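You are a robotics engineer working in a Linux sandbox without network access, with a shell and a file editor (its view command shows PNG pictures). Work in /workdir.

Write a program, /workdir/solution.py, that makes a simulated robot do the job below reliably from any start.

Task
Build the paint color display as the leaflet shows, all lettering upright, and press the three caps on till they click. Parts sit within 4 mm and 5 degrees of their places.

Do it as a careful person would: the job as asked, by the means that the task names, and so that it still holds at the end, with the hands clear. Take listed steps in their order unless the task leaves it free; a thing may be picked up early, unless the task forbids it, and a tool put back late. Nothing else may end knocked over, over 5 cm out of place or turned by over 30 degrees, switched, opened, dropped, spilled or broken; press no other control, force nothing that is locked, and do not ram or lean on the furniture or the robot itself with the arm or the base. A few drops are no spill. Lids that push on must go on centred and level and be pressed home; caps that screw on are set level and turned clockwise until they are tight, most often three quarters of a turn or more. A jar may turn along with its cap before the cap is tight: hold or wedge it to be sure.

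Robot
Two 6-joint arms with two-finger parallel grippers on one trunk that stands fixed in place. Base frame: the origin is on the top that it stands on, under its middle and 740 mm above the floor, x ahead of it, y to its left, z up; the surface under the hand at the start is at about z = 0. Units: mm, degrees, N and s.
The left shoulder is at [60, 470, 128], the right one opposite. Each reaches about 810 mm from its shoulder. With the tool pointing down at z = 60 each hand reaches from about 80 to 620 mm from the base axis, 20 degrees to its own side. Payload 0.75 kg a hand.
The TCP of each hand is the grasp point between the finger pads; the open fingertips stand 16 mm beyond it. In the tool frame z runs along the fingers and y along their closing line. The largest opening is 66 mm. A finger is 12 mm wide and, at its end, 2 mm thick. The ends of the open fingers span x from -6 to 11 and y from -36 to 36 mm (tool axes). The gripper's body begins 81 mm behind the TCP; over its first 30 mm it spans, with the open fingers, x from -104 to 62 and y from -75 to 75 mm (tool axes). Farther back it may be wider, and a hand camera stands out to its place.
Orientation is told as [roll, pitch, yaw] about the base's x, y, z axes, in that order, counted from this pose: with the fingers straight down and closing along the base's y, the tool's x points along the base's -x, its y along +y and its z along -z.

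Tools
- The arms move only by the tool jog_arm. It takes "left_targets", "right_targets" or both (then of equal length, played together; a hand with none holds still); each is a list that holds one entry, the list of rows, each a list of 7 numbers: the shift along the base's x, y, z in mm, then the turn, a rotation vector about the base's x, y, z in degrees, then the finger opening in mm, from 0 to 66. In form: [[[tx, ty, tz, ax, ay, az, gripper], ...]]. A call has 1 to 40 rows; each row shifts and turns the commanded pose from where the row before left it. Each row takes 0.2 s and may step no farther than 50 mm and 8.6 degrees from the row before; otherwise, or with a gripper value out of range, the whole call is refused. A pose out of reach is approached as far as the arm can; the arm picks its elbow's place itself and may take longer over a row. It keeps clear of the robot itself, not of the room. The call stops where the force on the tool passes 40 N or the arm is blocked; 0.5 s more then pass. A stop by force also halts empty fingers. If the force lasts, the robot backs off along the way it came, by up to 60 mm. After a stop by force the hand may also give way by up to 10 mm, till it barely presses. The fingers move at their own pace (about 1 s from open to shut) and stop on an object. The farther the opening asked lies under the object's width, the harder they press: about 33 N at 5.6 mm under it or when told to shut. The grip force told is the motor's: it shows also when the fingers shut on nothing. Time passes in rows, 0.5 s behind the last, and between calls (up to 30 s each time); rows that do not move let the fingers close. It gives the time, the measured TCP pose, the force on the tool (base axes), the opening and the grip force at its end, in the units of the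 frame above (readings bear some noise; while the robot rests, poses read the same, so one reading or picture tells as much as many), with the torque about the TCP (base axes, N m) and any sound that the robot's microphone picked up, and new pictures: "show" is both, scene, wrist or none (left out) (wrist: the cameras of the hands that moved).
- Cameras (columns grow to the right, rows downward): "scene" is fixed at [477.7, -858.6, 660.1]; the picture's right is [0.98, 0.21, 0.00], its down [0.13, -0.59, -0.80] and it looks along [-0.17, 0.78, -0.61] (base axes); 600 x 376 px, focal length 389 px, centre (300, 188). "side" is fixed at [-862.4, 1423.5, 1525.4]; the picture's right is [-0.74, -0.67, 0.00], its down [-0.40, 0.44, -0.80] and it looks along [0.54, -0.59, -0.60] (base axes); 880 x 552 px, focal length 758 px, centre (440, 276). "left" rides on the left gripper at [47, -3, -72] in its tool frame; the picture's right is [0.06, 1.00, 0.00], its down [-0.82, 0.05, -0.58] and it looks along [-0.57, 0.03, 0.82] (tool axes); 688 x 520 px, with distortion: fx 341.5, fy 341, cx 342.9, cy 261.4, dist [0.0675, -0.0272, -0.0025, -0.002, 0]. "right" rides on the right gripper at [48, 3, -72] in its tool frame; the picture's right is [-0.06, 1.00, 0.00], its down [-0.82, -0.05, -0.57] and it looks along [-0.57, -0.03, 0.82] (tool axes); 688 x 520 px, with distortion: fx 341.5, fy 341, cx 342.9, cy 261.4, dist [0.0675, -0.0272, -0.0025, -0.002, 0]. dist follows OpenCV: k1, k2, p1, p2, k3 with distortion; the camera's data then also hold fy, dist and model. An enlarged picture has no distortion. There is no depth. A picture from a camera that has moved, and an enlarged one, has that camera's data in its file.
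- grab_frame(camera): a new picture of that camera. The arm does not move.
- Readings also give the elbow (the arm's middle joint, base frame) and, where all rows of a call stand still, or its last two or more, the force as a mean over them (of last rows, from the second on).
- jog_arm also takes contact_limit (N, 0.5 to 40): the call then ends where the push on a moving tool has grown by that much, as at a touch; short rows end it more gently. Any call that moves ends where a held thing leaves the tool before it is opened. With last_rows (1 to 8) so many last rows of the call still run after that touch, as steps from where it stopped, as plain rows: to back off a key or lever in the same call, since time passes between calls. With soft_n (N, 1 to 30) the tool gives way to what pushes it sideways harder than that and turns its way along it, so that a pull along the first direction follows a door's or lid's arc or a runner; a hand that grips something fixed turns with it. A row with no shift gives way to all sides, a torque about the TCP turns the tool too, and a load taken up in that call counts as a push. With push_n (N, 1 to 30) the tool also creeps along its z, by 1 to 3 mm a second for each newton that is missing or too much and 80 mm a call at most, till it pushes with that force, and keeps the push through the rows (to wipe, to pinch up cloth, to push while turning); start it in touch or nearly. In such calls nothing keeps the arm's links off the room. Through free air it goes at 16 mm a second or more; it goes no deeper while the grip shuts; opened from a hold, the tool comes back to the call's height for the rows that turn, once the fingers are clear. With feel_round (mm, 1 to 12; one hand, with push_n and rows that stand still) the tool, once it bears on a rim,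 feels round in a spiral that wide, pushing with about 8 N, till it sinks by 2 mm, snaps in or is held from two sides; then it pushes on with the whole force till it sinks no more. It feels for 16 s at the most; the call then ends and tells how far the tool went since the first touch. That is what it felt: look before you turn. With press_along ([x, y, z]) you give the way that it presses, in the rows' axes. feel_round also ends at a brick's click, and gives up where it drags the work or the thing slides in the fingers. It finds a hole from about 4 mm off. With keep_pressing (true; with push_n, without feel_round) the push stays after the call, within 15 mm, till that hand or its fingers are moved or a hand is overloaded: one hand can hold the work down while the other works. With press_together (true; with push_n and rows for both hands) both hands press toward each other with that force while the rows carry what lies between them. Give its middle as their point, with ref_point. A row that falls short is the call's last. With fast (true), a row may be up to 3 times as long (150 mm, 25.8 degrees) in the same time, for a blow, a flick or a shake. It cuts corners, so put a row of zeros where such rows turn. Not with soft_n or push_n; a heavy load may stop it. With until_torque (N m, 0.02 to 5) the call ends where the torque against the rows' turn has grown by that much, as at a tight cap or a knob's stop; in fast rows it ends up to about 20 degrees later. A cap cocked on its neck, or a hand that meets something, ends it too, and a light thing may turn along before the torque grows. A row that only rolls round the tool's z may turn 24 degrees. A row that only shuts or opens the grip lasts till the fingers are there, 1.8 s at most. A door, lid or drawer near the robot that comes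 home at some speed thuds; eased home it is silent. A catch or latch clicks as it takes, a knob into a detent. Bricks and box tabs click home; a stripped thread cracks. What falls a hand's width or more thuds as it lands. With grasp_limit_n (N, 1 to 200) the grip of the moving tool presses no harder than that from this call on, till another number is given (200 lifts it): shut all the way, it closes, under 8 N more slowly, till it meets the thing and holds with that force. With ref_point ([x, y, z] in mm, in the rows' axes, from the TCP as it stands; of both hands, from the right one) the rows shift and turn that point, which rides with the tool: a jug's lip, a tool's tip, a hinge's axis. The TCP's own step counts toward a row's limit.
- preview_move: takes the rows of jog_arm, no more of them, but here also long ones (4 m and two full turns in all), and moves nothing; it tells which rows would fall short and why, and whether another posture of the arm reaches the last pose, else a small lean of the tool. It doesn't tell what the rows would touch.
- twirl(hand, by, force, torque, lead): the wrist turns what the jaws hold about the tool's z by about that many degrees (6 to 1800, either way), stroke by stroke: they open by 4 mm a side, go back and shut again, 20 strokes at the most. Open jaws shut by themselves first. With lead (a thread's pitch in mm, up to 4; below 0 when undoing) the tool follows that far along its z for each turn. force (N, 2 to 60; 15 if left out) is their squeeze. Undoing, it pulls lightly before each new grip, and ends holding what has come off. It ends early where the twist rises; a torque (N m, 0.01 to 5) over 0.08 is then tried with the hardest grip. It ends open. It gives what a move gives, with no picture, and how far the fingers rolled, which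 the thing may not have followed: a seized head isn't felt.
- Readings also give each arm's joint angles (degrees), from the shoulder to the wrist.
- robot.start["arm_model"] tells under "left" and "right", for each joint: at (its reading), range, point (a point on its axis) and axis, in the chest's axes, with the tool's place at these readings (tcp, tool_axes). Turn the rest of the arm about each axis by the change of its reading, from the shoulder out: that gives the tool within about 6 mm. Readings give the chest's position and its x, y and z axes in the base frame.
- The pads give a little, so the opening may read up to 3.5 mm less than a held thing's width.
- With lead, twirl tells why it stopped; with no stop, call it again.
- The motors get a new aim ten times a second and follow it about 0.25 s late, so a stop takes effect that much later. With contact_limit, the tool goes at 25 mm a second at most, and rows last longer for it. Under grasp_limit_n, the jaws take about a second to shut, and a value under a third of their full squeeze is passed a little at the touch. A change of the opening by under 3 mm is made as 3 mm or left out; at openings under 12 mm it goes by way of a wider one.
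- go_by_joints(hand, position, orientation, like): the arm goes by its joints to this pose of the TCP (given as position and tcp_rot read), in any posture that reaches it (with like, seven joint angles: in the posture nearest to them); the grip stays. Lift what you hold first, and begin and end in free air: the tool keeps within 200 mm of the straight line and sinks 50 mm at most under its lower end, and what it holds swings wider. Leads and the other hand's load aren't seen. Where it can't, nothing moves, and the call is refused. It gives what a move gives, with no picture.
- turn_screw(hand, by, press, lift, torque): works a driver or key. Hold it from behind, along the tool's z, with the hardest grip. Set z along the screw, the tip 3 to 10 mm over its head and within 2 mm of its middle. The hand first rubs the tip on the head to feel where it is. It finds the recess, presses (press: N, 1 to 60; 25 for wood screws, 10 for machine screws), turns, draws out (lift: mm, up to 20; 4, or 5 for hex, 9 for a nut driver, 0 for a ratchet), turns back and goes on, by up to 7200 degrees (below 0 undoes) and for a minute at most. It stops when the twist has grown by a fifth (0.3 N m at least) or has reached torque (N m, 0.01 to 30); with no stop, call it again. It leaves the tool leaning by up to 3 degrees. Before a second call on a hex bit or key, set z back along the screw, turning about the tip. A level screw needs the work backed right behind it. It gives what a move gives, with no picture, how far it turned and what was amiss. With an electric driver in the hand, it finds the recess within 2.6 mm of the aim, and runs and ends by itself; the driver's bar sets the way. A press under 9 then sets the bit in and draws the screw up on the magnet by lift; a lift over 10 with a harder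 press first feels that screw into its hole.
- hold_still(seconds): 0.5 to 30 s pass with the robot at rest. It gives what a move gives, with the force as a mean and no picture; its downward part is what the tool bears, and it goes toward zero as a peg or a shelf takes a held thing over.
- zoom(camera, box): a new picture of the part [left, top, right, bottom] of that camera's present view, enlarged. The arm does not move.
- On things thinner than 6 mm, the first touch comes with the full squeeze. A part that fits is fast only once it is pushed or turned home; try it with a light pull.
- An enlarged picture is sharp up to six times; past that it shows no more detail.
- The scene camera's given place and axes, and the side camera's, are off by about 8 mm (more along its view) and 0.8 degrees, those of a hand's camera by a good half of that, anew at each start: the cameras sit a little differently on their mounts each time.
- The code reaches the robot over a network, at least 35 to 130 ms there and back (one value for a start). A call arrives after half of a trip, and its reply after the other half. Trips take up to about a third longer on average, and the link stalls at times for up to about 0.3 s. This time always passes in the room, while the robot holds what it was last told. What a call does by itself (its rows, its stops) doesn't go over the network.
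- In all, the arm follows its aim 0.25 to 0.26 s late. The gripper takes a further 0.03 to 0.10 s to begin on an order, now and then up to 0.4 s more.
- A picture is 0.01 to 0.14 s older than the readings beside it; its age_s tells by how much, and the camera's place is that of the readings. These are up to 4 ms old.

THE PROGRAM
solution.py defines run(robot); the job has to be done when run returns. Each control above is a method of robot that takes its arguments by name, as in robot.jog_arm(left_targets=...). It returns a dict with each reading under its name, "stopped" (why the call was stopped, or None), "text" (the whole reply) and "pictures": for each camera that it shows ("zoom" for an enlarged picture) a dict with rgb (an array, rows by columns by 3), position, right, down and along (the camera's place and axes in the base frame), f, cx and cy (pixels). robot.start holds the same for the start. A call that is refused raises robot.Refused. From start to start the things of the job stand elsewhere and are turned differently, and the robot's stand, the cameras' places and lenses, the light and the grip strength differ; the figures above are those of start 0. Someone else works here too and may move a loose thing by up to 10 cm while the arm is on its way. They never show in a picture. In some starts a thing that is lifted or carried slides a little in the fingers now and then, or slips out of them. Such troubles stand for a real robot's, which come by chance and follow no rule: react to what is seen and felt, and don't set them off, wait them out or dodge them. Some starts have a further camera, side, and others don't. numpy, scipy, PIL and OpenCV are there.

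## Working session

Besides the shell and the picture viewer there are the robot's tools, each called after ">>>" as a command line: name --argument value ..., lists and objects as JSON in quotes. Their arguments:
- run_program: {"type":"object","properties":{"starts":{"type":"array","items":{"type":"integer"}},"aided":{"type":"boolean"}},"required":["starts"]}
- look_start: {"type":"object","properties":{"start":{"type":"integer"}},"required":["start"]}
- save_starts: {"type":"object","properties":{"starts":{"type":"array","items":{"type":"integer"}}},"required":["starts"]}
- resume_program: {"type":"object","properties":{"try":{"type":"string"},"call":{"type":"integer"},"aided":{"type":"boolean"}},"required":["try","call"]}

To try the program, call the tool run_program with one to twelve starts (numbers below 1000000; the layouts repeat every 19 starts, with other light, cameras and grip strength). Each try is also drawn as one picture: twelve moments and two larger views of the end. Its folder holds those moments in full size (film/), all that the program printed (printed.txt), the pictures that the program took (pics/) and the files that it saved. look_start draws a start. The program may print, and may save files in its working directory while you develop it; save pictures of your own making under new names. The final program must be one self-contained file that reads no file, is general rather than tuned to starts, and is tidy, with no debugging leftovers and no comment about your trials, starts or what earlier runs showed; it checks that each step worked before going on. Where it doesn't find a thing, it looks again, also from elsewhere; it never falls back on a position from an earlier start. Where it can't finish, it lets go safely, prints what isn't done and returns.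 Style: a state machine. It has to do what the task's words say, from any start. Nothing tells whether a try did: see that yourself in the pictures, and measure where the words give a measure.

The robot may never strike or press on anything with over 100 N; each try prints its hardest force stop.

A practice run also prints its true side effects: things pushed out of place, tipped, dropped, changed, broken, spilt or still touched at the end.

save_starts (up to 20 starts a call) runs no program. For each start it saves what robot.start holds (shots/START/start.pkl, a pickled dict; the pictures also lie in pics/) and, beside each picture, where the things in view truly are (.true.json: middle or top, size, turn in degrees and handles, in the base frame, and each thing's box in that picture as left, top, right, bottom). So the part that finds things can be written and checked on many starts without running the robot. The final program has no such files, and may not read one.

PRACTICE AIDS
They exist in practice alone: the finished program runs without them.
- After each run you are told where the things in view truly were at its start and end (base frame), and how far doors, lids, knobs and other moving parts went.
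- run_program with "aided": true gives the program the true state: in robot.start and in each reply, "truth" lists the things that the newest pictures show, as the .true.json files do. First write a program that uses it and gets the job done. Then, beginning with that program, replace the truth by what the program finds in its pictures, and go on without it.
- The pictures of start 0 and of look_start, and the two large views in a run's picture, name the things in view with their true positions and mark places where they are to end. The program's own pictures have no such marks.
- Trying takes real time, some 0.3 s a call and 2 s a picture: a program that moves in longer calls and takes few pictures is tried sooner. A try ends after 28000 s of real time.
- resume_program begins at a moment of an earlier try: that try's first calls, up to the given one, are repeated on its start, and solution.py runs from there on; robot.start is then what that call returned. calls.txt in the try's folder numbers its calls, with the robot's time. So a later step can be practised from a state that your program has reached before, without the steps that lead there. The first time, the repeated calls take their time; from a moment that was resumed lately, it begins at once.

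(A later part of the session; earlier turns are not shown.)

View /tmp/m.png

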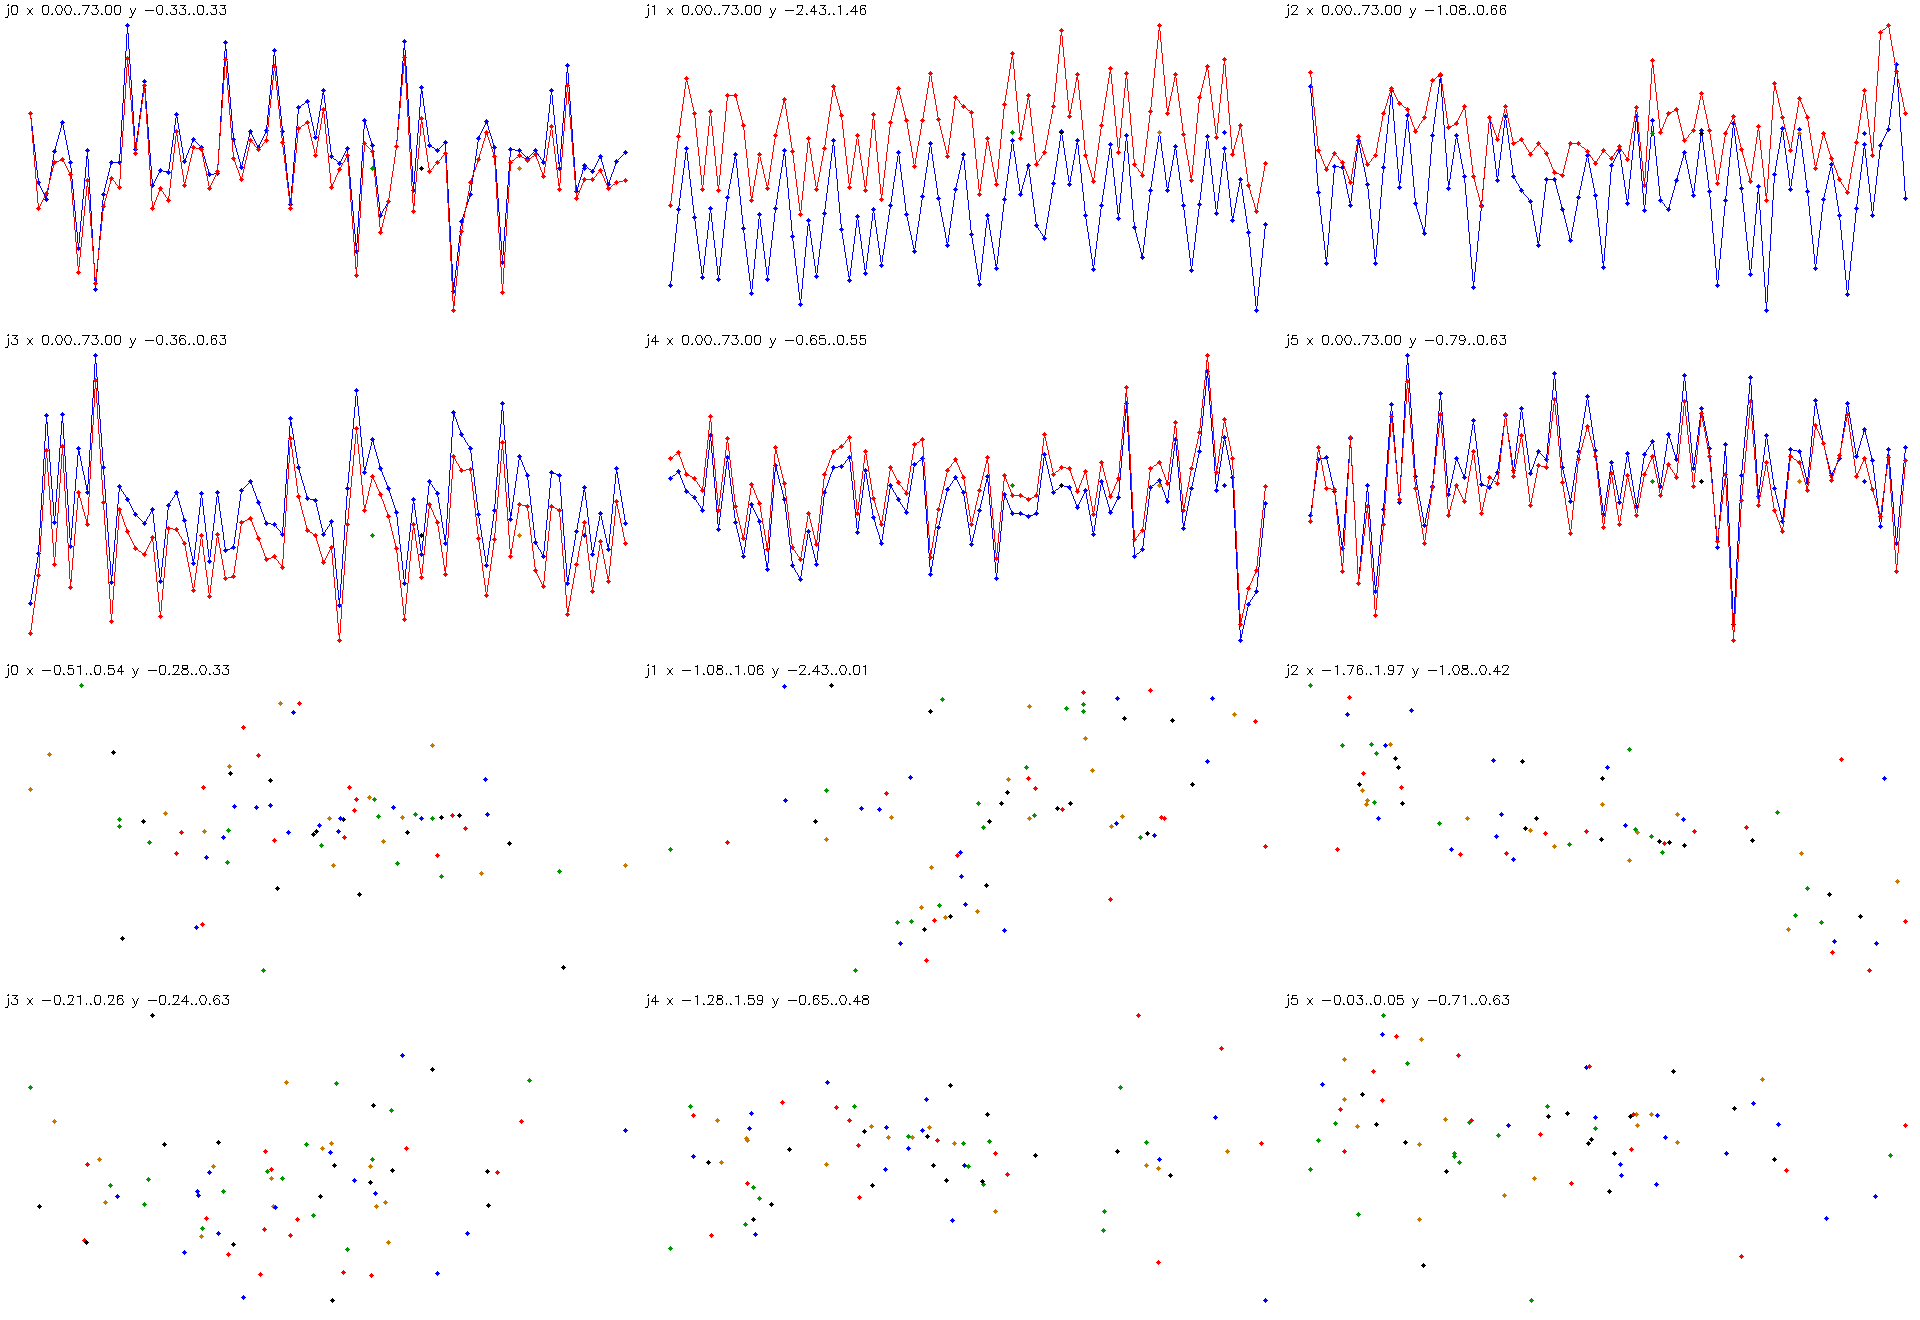

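```bash
cd /workdir; ls; wc -l src/* dev/*; cat src/00_head.py src/10_geometry.py src/20_kinematics.py
```

```text
dev
pics
runs
shots
solution.py
src
start0
     25 src/00_head.py
    134 src/10_geometry.py
     81 src/20_kinematics.py
    175 src/30_shapes.py
    163 src/40_belief.py
    131 src/50_vision.py
    178 src/60_motion.py
     55 src/70_space.py
      0 dev/__pycache__
    491 dev/cal1.pkl
    127 dev/fit0.py
     40 dev/kin.py
     40 dev/lib.py
     11 dev/mont.py
     34 dev/pfit.py
     35 dev/xlib.py
   1720 total
"""Builds the paint color display with two arms.

The readings of the arms are some millimetres and degrees off, so one Kalman filter holds the
errors of arms and cameras together with the poses of all things.  It is fed by fitting the
edges of the things' known shapes to pictures.  A state machine (class Job) takes the leaflet's
steps in their order: find the part, plan a grip, pick, hand over if need be, align under the
other hand's camera, insert, and check.  Lengths are in mm, angles in radians.
"""
import functools
import heapq
import itertools

import cv2
import numpy as np

HANDS = ("left", "right")
OTHER = {"left": "right", "right": "left"}
SIDE = {"left": 1, "right": -1}
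X, Y, Z = np.eye(3)
DEG = np.pi / 180
OPEN = 66.0


class Setback(Exception):
    """A step did not work out; the state machine decides how to go on."""
# ---------------------------------------------------------------------------- geometry

def rot(vector):
    return cv2.Rodrigues(np.asarray(vector, float))[0]


def unrot(R):
    """The rotation vector of R."""
    axis = np.array([R[2, 1] - R[1, 2], R[0, 2] - R[2, 0], R[1, 0] - R[0, 1]]) / 2
    sine, cosine = np.linalg.norm(axis), (np.trace(R) - 1) / 2
    if sine > 1e-6:
        return axis * np.arctan2(sine, cosine) / sine
    return axis if cosine > 0 else cv2.Rodrigues(R)[0].ravel()


def unit(v):
    return v / (np.linalg.norm(v, axis=-1, keepdims=True) + 1e-12)


def pose(R=None, p=(0, 0, 0)):
    T = np.eye(4)
    if R is not None:
        T[:3, :3] = R
    T[:3, 3] = p
    return T


def shift(p):
    return pose(None, p)


def turn(vector):
    return pose(rot(vector))


def inv(T):
    return pose(T[:3, :3].T, -T[:3, :3].T @ T[:3, 3])


def apply(T, points):
    return np.asarray(points) @ T[:3, :3].T + T[:3, 3]


def twist(x):
    """The pose of a shift x[:3] and a rotation vector x[3:]."""
    return pose(rot(x[3:]), x[:3])


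def untwist(T):
    return np.r_[T[:3, 3], unrot(T[:3, :3])]


def adjoint(T):
    """Carries a small twist from the frame T to the frame that T is given in."""
    A = np.zeros((6, 6))
    A[:3, :3] = A[3:, 3:] = T[:3, :3]
    A[:3, 3:] = np.cross(T[:3, 3], T[:3, :3].T).T
    return A


def apart(A, B):
    """Distance and angle between two poses."""
    x = untwist(inv(A) @ B)
    return np.linalg.norm(x[:3]), np.linalg.norm(x[3:])


def heading(T):
    return np.arctan2(T[1, 0], T[0, 0])


def spread(mm, degrees):
    """A pose's covariance from the deviations along and about its axes."""
    return np.diag(np.r_[np.ones(3) * mm, np.ones(3) * degrees * DEG] ** 2)


class Boxes:
    """Oriented boxes that stand for solids in the tests for clearance and for free sight."""

    def __init__(self, centre, axes, half):
        self.centre, self.axes, self.half = centre, axes, half

    @staticmethod
    def of(*spans):
        """Boxes along the axes, each given as (x0, x1, y0, y1, z0, z1)."""
        s = np.array(spans, float).reshape(-1, 3, 2)
        return Boxes(s.mean(2), np.tile(np.eye(3), (len(s), 1, 1)), abs(s[..., 1] - s[..., 0]) / 2)

    @staticmethod
    def join(groups):
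        groups = list(groups) or [Boxes.of()]
        return Boxes(*(np.concatenate([getattr(g, field) for g in groups])
                       for field in ("centre", "axes", "half")))

    def at(self, T):
        return Boxes(apply(T, self.centre), T[:3, :3] @ self.axes, self.half)

    def grown(self, margin):
        return Boxes(self.centre, self.axes, np.maximum(self.half + margin, 0.05))

    def reach(self):
        return (abs(self.axes) * self.half[:, None]).sum(2)

    def gap(self, other, most=30.0):
        """The least separation from the other boxes, up to `most`; negative where they overlap."""
        between = other.centre[None] - self.centre[:, None]
        i, j = np.nonzero((abs(between) < self.reach()[:, None] + other.reach()[None] + most).all(2))
        if not len(i):
            return most
        a, b = self.half[i], other.half[j]
        back = self.axes[i].transpose(0, 2, 1)
        R, t = back @ other.axes[j], (back @ between[i, j][..., None])[..., 0]
        A = abs(R)
        own = abs(t) - a - (A * b[:, None]).sum(2)
        theirs = abs((R * t[..., None]).sum(1)) - b - (A * a[..., None]).sum(1)
        u, v = [1, 2, 0], [2, 0, 1]
        crossed = (abs(t[:, v, None] * R[:, u] - t[:, u, None] * R[:, v])
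                   - a[:, u, None] * A[:, v] - a[:, v, None] * A[:, u]
                   - b[:, None, u] * A[:, :, v] - b[:, None, v] * A[:, :, u])
        sine = np.sqrt(np.maximum(1 - R * R, 1e-9))
        crossed = np.where(sine > 0.02, crossed / sine, -np.inf).max((1, 2))
        return min(most, np.maximum(np.maximum(own.max(1), theirs.max(1)), crossed).min())

    def hide(self, eye, points, slack=1.0):
        """Which points lie more than `slack` behind the surface of a box, seen from the eye."""
        low, high = np.minimum(points.min(0), eye), np.maximum(points.max(0), eye)
        near = (abs(self.centre - (low + high) / 2) < self.reach() + (high - low) / 2).all(1)
        axes, half = self.axes[near], self.half[near, None]
        origin = ((eye - self.centre[near])[:, None] @ axes)
        rays = points - eye
        step = unit(rays)[None] @ axes
        step = np.where(abs(step) < 1e-9, 1e-9, step)
        first, second = (-half - origin) / step, (half - origin) / step
        enter, leave = np.minimum(first, second).max(2), np.maximum(first, second).min(2)
        return ((enter < leave) & (enter > 0) & (enter < np.linalg.norm(rays, axis=1) - slack)).any(0)
# ---------------------------------------------------------------------------- the arms' build
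# Joints: yaw, shoulder, elbow, forearm roll, wrist pitch, tool roll.

SHOULDER = {hand: np.array([60.0, 470.0 * SIDE[hand], 128.1]) for hand in HANDS}
UPPER_ARM, BEND, FOREARM, HAND = 305.9, 11.22 * DEG, 300.0, 199.72
JOINT_LOW = np.array([-120, -85, 30, -165, 14, -170]) * DEG
JOINT_HIGH = np.array([120, 66, 165, 165, 120, 170]) * DEG
DOWN = np.diag([-1.0, 1.0, -1.0])

PALM = Boxes.of((-20, 32, -75, 75, -120, -81), (30, 63, -10, 10, -98, -73),
                (-104, -60, -30, 30, -140, -85), (-60, -20, -22, 22, -140, -95),
                (-35, 35, -38, 38, -215, -120))
FINGER = ((-3, 9, 0, 4, 8, 16), (-6, 12, 0, 7, 0, 8), (-9, 14, 0, 10, -10, 0), (-12, 17, 0.5, 13, -20, -10),
          (-20, 25, 1, 22, -40, -20), (-27, 31, 2, 26, -81, -40))
UPPER_BOX = Boxes.of((-30, 30, -45, 45, 90, UPPER_ARM + 30))
FORE_BOX = Boxes.of((-30, 30, -42, 42, -30, FOREARM + 10))
MAST = Boxes.of((-50, 50, -50, 50, 0, 250), (-120, 30, -50, 50, 250, 700))
ARM_FEET = Boxes.join(Boxes.of((-98, 98, -40, 40, 0, 15), (-62, 62, -26, 26, 15, 95)).at(
    pose(rot(Z * k * 45 * DEG), SHOULDER[hand] * [1, 1, 0])) for hand in HANDS for k in range(4))

ROOM = Boxes.of((-200, 900, -1200, 1200, -50, 0), (725, 900, -1200, 1200, 0, 900),
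                (-100, 725, 670, 1200, 0, 120), (-100, 725, -1200, -690, 0, 120))


def links(hand, q):
    """The poses of upper arm, forearm and tool, and each joint's axis with a point on it."""
    base = rot(Z * q[0])
    upper = pose(base @ rot(Y * (q[1] + BEND)), SHOULDER[hand])
    fore = pose(base @ rot(Y * (q[1] + q[2])), apply(upper, Z * UPPER_ARM))
    wrist = apply(fore, Z * FOREARM)
    rolled = fore[:3, :3] @ rot(Z * q[3])
    R = rolled @ rot(Y * q[4]) @ rot(Z * q[5])
    axes = np.array([Z, base[:, 1], base[:, 1], fore[:3, 2], rolled[:, 1], R[:, 2]])
    points = np.array([SHOULDER[hand], SHOULDER[hand], fore[:3, 3], wrist, wrist, wrist])
    return upper, fore, pose(R, wrist + HAND * R[:, 2]), axes, points


def forward(hand, q):
    return links(hand, q)[2]


def inverse(hand, T):
    """The joint angles for a pose of the tool, with the elbow up; None beyond the arm's length."""
    wrist = T[:3, 3] - HAND * T[:3, 2] - SHOULDER[hand]
    cosine = (wrist @ wrist - UPPER_ARM ** 2 - FOREARM ** 2) / (2 * UPPER_ARM * FOREARM)
    if abs(cosine) > 1:
        return None
    fold = np.arccos(cosine)
    yaw = np.arctan2(wrist[1], wrist[0])
    lean = (np.arctan2(np.hypot(*wrist[:2]), wrist[2])
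            - np.arctan2(FOREARM * np.sin(fold), UPPER_ARM + FOREARM * cosine))
    M = (rot(Z * yaw) @ rot(Y * (lean + fold))).T @ T[:3, :3]
    return np.array([yaw, lean - BEND, fold + BEND, np.arctan2(M[1, 2], M[0, 2]),
                     np.arccos(np.clip(M[2, 2], -1, 1)), np.arctan2(M[2, 1], -M[2, 0])])


def joint_room(q):
    """How far the joints are from the ends of the ranges in use; negative beyond them."""
    return -1.0 if q is None else min((q - JOINT_LOW).min(), (JOINT_HIGH - q).min())


@functools.lru_cache(256)
def finger_boxes(opening):
    g = opening / 2
    return Boxes.of(*[(x0, x1, s * (g + y0), s * (g + y1), z0, z1)
                      for s in (1, -1) for x0, x1, y0, y1, z0, z1 in FINGER])


@functools.lru_cache(256)
def gripper_boxes(opening):
    return Boxes.join([finger_boxes(opening), PALM])


def read_tool(reading, hand):
    roll, pitch, yaw = np.radians(reading[hand + "_tcp_rot"])
    return pose(rot(Z * yaw) @ rot(Y * pitch) @ rot(X * roll) @ DOWN, reading[hand + "_position"])


def read_camera(picture):
    U, _, V = np.linalg.svd(np.array([picture["right"], picture["down"], picture["along"]]).T)
    return pose(U @ V, picture["position"])wc: dev/__pycache__: Is a directory
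```

```bash
cd /workdir; cat src/30_shapes.py src/40_belief.py
```

```text
# ---------------------------------------------------------------------------- shapes of the things

class Shape:
    """A thing's boxes, its straight edges, and the point clouds of its round pieces."""

    def __init__(self, size):
        self.size = np.array(size, float)
        self.spans, self.slanted, self.edges, self.rounds = [], [], [], []

    def boxes(self):
        return Boxes.join([Boxes.of(*self.spans), *self.slanted])

    def solid(self, *span):
        self.spans.append(span)
        return self

    def edge(self, start, end, normal, other_normal, bevel=0.0, doubt=0.1):
        self.edges.append(np.r_[start, end, normal, other_normal, bevel, doubt])
        return self

    def block(self, *span, bevel=0.0, foot_doubt=0.5):
        """A box with its twelve edges; shadows make the ones at its foot less certain."""
        ends = np.reshape(span, (3, 2)).astype(float)
        for along, i, j in itertools.product(range(3), (0, 1), (0, 1)):
            a, b = (along + 1) % 3, (along + 2) % 3
            start, end = ends[:, 0].copy(), ends[:, 1].copy()
            start[a] = end[a] = ends[a, i]
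            start[b] = end[b] = ends[b, j]
            self.edge(start, end, np.eye(3)[a] * (2 * i - 1), np.eye(3)[b] * (2 * j - 1), bevel,
                      foot_doubt if end[2] == ends[2, 0] else 0.1)
        return self.solid(*span)

    def rim(self, corners, normal=Z, doubt=0.5):
        for start, end in zip(corners, np.roll(corners, -1, 0)):
            self.edge(start, end, normal, normal, 0.0, doubt)
        return self

    def slot(self, x, y, z, length, width):
        return self.rim(np.array([(x + a * length / 2, y + b * width / 2, z)
                                  for a, b in ((-1, -1), (1, -1), (1, 1), (-1, 1))]))

    def hole(self, x, z, radius):
        return self.rim(np.array([(x + radius * np.cos(a), radius * np.sin(a), z)
                                  for a in np.arange(12) * 30 * DEG]), Z * np.sign(z))

    def lathe(self, profile):
        """A convex piece turned about z from (radius, z) pairs."""
        angles = np.arange(32) * np.pi / 16
        self.rounds.append(np.array([(r * np.cos(a), r * np.sin(a), z) for r, z in profile for a in angles]))
        return self

    def outline(self, eye, pitch):
        """Points, about `pitch` apart, on the edges that face the eye.

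        Each row holds the point, the edge's direction, the way out of the silhouette (zero on
        an inner edge), the edge's number and its doubt in mm.
        """
        rows = []
        for number, edge in enumerate(self.edges):
            start, end, n1, n2 = edge[:12].reshape(4, 3)
            sight = unit(eye - (start + end) / 2)
            facing = (n1 @ sight > 0.03, n2 @ sight > 0.03)
            if not any(facing):
                continue
            along, out, inset = unit(end - start), np.zeros(3), (n1 + n2) / 2
            if not all(facing):
                out = unit(np.cross(along, sight))
                out *= np.sign(out @ inset)
                inset = n2 if out @ n1 > out @ n2 else n1
            count = int(np.clip(np.linalg.norm(end - start) / pitch, 1, 40))
            points = start + np.outer((np.arange(count) + 1) / (count + 1), end - start) - inset * edge[12]
            rows.append(np.c_[points, np.tile(np.r_[along, out, number, edge[13]], (count, 1))])
        for number, cloud in enumerate(self.rounds):
            sight = unit(cloud.mean(0) - eye)
            across = np.linalg.svd(sight[None])[2][1:]
            flat = (cloud - eye) @ across.T / ((cloud - eye) @ sight)[:, None] * 1000
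            hull = cloud[cv2.convexHull(flat.astype(np.float32), returnPoints=False).ravel()]
            hull = np.vstack([hull, hull[:1]])
            way = np.r_[0, np.cumsum(np.linalg.norm(np.diff(hull @ across.T, axis=0), axis=1))]
            count = int(np.clip(2 * way[-1] / pitch, 16, 48))
            stations = (np.arange(count)[:, None] + [0.2, 0.5, 0.8]) * way[-1] / count
            before, points, after = np.array([np.interp(stations, way, c) for c in hull.T]).transpose(2, 1, 0)
            along = unit((after - before) @ across.T @ across)
            out = np.cross(along, sight)
            out *= np.sign(((points - cloud.mean(0)) * out).sum(1))[:, None]
            numbers = len(self.edges) + 4 * number + np.arange(count) * 4 // count
            rows.append(np.c_[points, along, out, numbers, np.full(count, 0.15)])
        return np.vstack(rows) if rows else np.zeros((0, 11))


# Origins lie in the middle of each thing, with x along its length and z up.
POST_PITCH, POST_ROW, SLOT_ROW, SLOT_DEPTH, PLINTH_TOP = 100.0, 14.0, -32.0, 10.0, 17.0
TENON, POST_BODY, PIN = 24.0, 130.0, 22.0
POST_FOOT = TENON - 88.0
POST_TOP = POST_FOOT + POST_BODY
HOLDER_PITCH, HOLDER_ROW, HOLDER_TOP = 66.0, 24.0, 14.4
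TRAY_SLOTS = [(108.0 * i, 42.0 * j) for i in (-0.5, 0.5) for j in (-1.5, -0.5, 0.5, 1.5)]
TRAY_FLOOR = 6.0
SHEET = shift(Z * 4.7) @ turn(X * 60 * DEG)


def plank_shape(length, thickness, height):
    return Shape((length, thickness, height)).block(
        -length / 2, length / 2, -thickness / 2, thickness / 2, -height / 2, height / 2, bevel=0.8, foot_doubt=0.3)


def plinth_shape():
    shape = Shape((270, 100, 34)).block(-135, 135, -50, 50, -17, 17, foot_doubt=1.0)
    for k in (-1, 0, 1):
        shape.slot(k * POST_PITCH, POST_ROW, 16.2, 18.6, 12.6)
    return shape.slot(0, SLOT_ROW, 16.2, 122, 9.6)


def holder_shape():
    shape = Shape((190, 100, 2 * HOLDER_TOP)).block(-95, 95, -50, 50, -HOLDER_TOP, HOLDER_TOP, foot_doubt=1.0)
    return shape.slot(0, -28, HOLDER_TOP - 0.8, 122, 9.6)


def tray_shape():
    shape = Shape((220, 164, 16)).block(-110, 110, -82, 82, -8, 8, foot_doubt=1.0)
    for x, y in TRAY_SLOTS:
        shape.slot(x, y, 7.2, 90.4, 11.2)
    return shape


def post_shape():
    shape = Shape((24, 22, 176))
    shape.block(-12, 12, -11, -5.7, POST_FOOT, POST_TOP, foot_doubt=0.3)
    shape.block(-12, 12, 5.7, 11, POST_FOOT, POST_TOP, foot_doubt=0.3)
    shape.solid(-5.5, 5.5, -5.7, 5.7, POST_FOOT, POST_TOP)
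    shape.block(-9, 9, -6, 6, -88, POST_FOOT)
    shape.solid(-3.5, 3.5, -3.5, 3.5, POST_TOP, 88)
    return shape.lathe([(4, POST_TOP), (4, 82), (3, 86), (1.5, 88)])


def rail_shape():
    shape = Shape((240, 28, 12)).block(-120, 120, -14, 14, -6, 6, foot_doubt=0.3)
    for k, z in itertools.product((-1, 0, 1), (-6, 6)):
        shape.hole(k * POST_PITCH, z, 7)
    return shape


def cap_shape():
    dome = [(11.5 * np.cos(a), 11.5 * np.sin(a)) for a in np.arange(0, 90, 10) * DEG]
    return Shape((23, 23, 23)).solid(-10, 10, -10, 10, -11.5, 11.5).lathe(
        [(7.5, -11.5), (10, -7), (11.2, -3)] + dome)


def leaflet_shape():
    """The sheet on its easel, from the middle of its foot; the easel is a stair of boxes."""
    shape = Shape((420, 190, 266))
    for x0, x1, y0, y1 in ((-210, 210, 0, 302), (57, 195, 19.5, 70)):
        corners = apply(SHEET, [(x0, y0, 0), (x1, y0, 0), (x1, y1, 0), (x0, y1, 0)])
        shape.rim(corners, SHEET[:3, 2], doubt=1.0)
    shape.solid(-210, 210, 4, 190, 0, 4)
    for z in np.arange(40, 241, 40):
        shape.solid(-200, 200, z * 0.577 + 4, 185, z - 40, z)
    shape.slanted.append(Boxes.of((-210, 210, 0, 302, -4, -0.5)).at(SHEET))
    return shape


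def fingers_shape():
    """The edges of the open fingers that stand out in their own hand's picture."""
    shape = Shape((12, 66, 60))
    for mirror, (start, end) in itertools.product(((1, 1, 1), (1, -1, 1)), (
            ((-3.77, 33.34, 14), (-19.9, 37.92, -30)), ((-2, 33.44, 16.56), (6.5, 33.44, 16.56)),
            ((7.71, 34.33, 14), (13.32, 47.6, -15)))):
        shape.edge(np.multiply(start, mirror), np.multiply(end, mirror), X, X)
    return shape


SHAPES = {"plinth": plinth_shape(), "holder": holder_shape(), "tray": tray_shape(), "leaflet": leaflet_shape(),
          "post": post_shape(), "rail": rail_shape(), "cap": cap_shape(), "fingers": fingers_shape(),
          "slat": plank_shape(88, 10, 32), "sign": plank_shape(120, 8, 32)}
# ---------------------------------------------------------------------------- belief

class Frame:
    """A pose relative to a parent frame, with its six places in the filter's state."""

    def __init__(self, name, parent, local, index, kind=None):
        self.name, self.parent, self.local, self.index, self.kind = name, parent, local, index, kind
        self.shape = SHAPES.get(kind)
        self.known = False


class Belief:
    """A Kalman filter over the errors of arms and cameras and the poses of the things.

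    A parent is None (the table), a hand's name (its tool) or another frame.  Each joint is off
    by a fixed offset, a sag under its load, and a drift that fades as the arm moves on.
    """

    OFFSET = np.array([1.2, 1.2, 1.2, 3.5, 3.0, 3.0]) * DEG
    SAG = np.array([0.0, 0.3, 0.3, 0.4, 0.4, 0.0]) * DEG
    DRIFT = np.array([0.08, 0.08, 0.1, 0.2, 0.2, 0.2]) * DEG

    def __init__(self, start):
        self.P = np.zeros((0, 0))
        self.things, self.base, self.camera, self.mount, self.fingers = [], {}, {}, {}, {}
        self.error, self.error_index, self.joints, self.opening = {}, {}, {}, {}
        for hand in HANDS:
            tool = read_tool(start, hand)
            self.joints[hand], self.opening[hand] = inverse(hand, tool), start[hand + "_gripper_width"]
            self.error[hand] = np.zeros((3, 6))
            self.error_index[hand] = self._extend(np.diag(np.r_[self.OFFSET, self.SAG, self.DRIFT] ** 2))
            self.base[hand] = self._frame(hand, None, shift(SHOULDER[hand]), spread(1.5, 0.15))
            self.mount[hand] = inv(tool) @ read_camera(start["pictures"][hand])
            self.camera[hand] = self._frame(hand, hand, self.mount[hand], spread([3.5, 3.5, 7], 0.4))
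            self.fingers[hand] = self._frame(hand, hand, np.eye(4), spread(0.3, 0.15), "fingers")
        for name, picture in start["pictures"].items():
            if name in ("scene", "side"):
                self.camera[name] = self._frame(name, None, read_camera(picture), spread([8, 8, 16], 0.8))

    def _extend(self, covariance):
        index = slice(len(self.P), len(self.P) + len(covariance))
        self.P = np.pad(self.P, (0, len(covariance)))
        self.P[index, index] = covariance
        return index

    def _frame(self, name, parent, local, covariance, kind=None):
        return Frame(name, parent, local, self._extend(covariance), kind)

    def add(self, name, kind):
        self.things.append(self._frame(name, None, np.eye(4), spread(1.0, 1.0), kind))
        return self.things[-1]

    def read_joints(self, hand, q):
        """Takes new joint readings; the drift of each joint fades with the way gone."""
        way = abs(q - self.joints[hand])
        keep = np.exp(-(way + 0.3 * way.max()) / 0.6 - 0.002)
        index = np.arange(len(self.P))[self.error_index[hand]][12:]
        self.error[hand][2] *= keep
        self.P[index] *= keep[:, None]
        self.P[:, index] *= keep
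        self.P[index, index] += (1 - keep ** 2) * self.DRIFT ** 2
        self.joints[hand] = q

    @staticmethod
    def _loads(hand, q):
        _, _, tool, axes, points = links(hand, q)
        levers = np.cross(apply(tool, Z * -100) - points, -Z)
        return (levers * axes).sum(1) / [1, 400, 300, 100, 100, 1]

    def joint_error(self, hand, q):
        offset, sag, drift = self.error[hand]
        return offset + sag * self._loads(hand, q) + drift

    def true_links(self, hand, q=None):
        """As links(), with the errors known so far."""
        q = self.joints[hand] if q is None else q
        B = self.base[hand].local @ shift(-SHOULDER[hand])
        upper, fore, tool, axes, points = links(hand, q + self.joint_error(hand, q))
        return B @ upper, B @ fore, B @ tool, axes @ B[:3, :3].T, apply(B, points)

    def tool(self, hand, q=None):
        return self.true_links(hand, q)[2]

    def joints_for(self, hand, T):
        """The joint readings at which the tool truly has the pose T, or None."""
        q = inverse(hand, shift(SHOULDER[hand]) @ inv(self.base[hand].local) @ T)
        return None if q is None else q - self.joint_error(hand, q - self.error[hand][0])

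    def where(self, frame):
        if frame is None:
            return np.eye(4)
        return self.tool(frame) if frame in HANDS else self.where(frame.parent) @ frame.local

    def _jacobian(self, frame):
        """How the state moves a frame, as a twist in the table's axes."""
        if frame is None:
            return np.zeros((6, len(self.P)))
        if frame in HANDS:
            axes, points = self.true_links(frame)[3:]
            columns = np.c_[np.cross(points, axes), axes].T
            J = self._jacobian(self.base[frame])
            J[:, self.error_index[frame]] = np.c_[columns, columns * self._loads(frame, self.joints[frame]), columns]
            return J
        J = self._jacobian(frame.parent)
        J[:, frame.index] = adjoint(self.where(frame))
        return J

    def relative(self, frame, origin):
        """A frame's pose seen from another, and how the state moves it along its own axes."""
        T = self.where(frame)
        return inv(self.where(origin)) @ T, adjoint(inv(T)) @ (self._jacobian(frame) - self._jacobian(origin))

    def doubt(self, frame, origin):
        J = self.relative(frame, origin)[1]
        return J @ self.P @ J.T

    def put(self, thing, parent, local, covariance):
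        """Forgets what was known of a thing and gives it a new pose."""
        self.P[thing.index] = self.P[:, thing.index] = 0
        self.P[thing.index, thing.index] = covariance
        thing.parent, thing.local, thing.known = parent, local, True

    def attach(self, thing, parent):
        """Lets a thing move with another parent from now on."""
        local, J = self.relative(thing, parent)
        self.P[thing.index] = J @ self.P
        self.P[:, thing.index] = self.P @ J.T
        thing.parent, thing.local = parent, local

    def loosen(self, thing, covariance):
        self.P[thing.index, thing.index] += covariance

    def correct(self, frame, origin, seen, information):
        """Takes in a fit: `seen` is the best relative pose given the prior and a picture."""
        for _ in range(3):
            T, J = self.relative(frame, origin)
            PJ = self.P @ J.T
            self._step(PJ @ np.linalg.solve(J @ PJ, untwist(inv(T) @ seen)))
        self.P -= PJ @ np.linalg.solve(information @ J @ PJ + np.eye(6), information) @ PJ.T
        self.P = (self.P + self.P.T) / 2

    def _step(self, dx):
        for hand in HANDS:
            self.error[hand] += dx[self.error_index[hand]].reshape(3, 6)
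        for frame in [*self.base.values(), *self.camera.values(), *self.fingers.values(), *self.things]:
            frame.local = frame.local @ twist(dx[frame.index])

    def arm_boxes(self, hand, q=None, opening=None):
        upper, fore, tool = self.true_links(hand, q)[:3]
        gripper = gripper_boxes(self.opening[hand] if opening is None else opening)
        return Boxes.join([UPPER_BOX.at(upper), FORE_BOX.at(fore), gripper.at(tool)])

    def thing_boxes(self, without=()):
        return Boxes.join(thing.shape.boxes.at(self.where(thing))
                          for thing in self.things if thing.known and thing not in without)

    def screens(self, camera, thing):
        """All that may hide a thing from a camera."""
        if thing.kind == "fingers":
            return Boxes.of()
        arms = [finger_boxes(self.opening[hand]).at(self.tool(hand)) if hand == camera
                else self.arm_boxes(hand) for hand in HANDS]
        return Boxes.join([self.thing_boxes([thing]), MAST, ARM_FEET, *arms])
```

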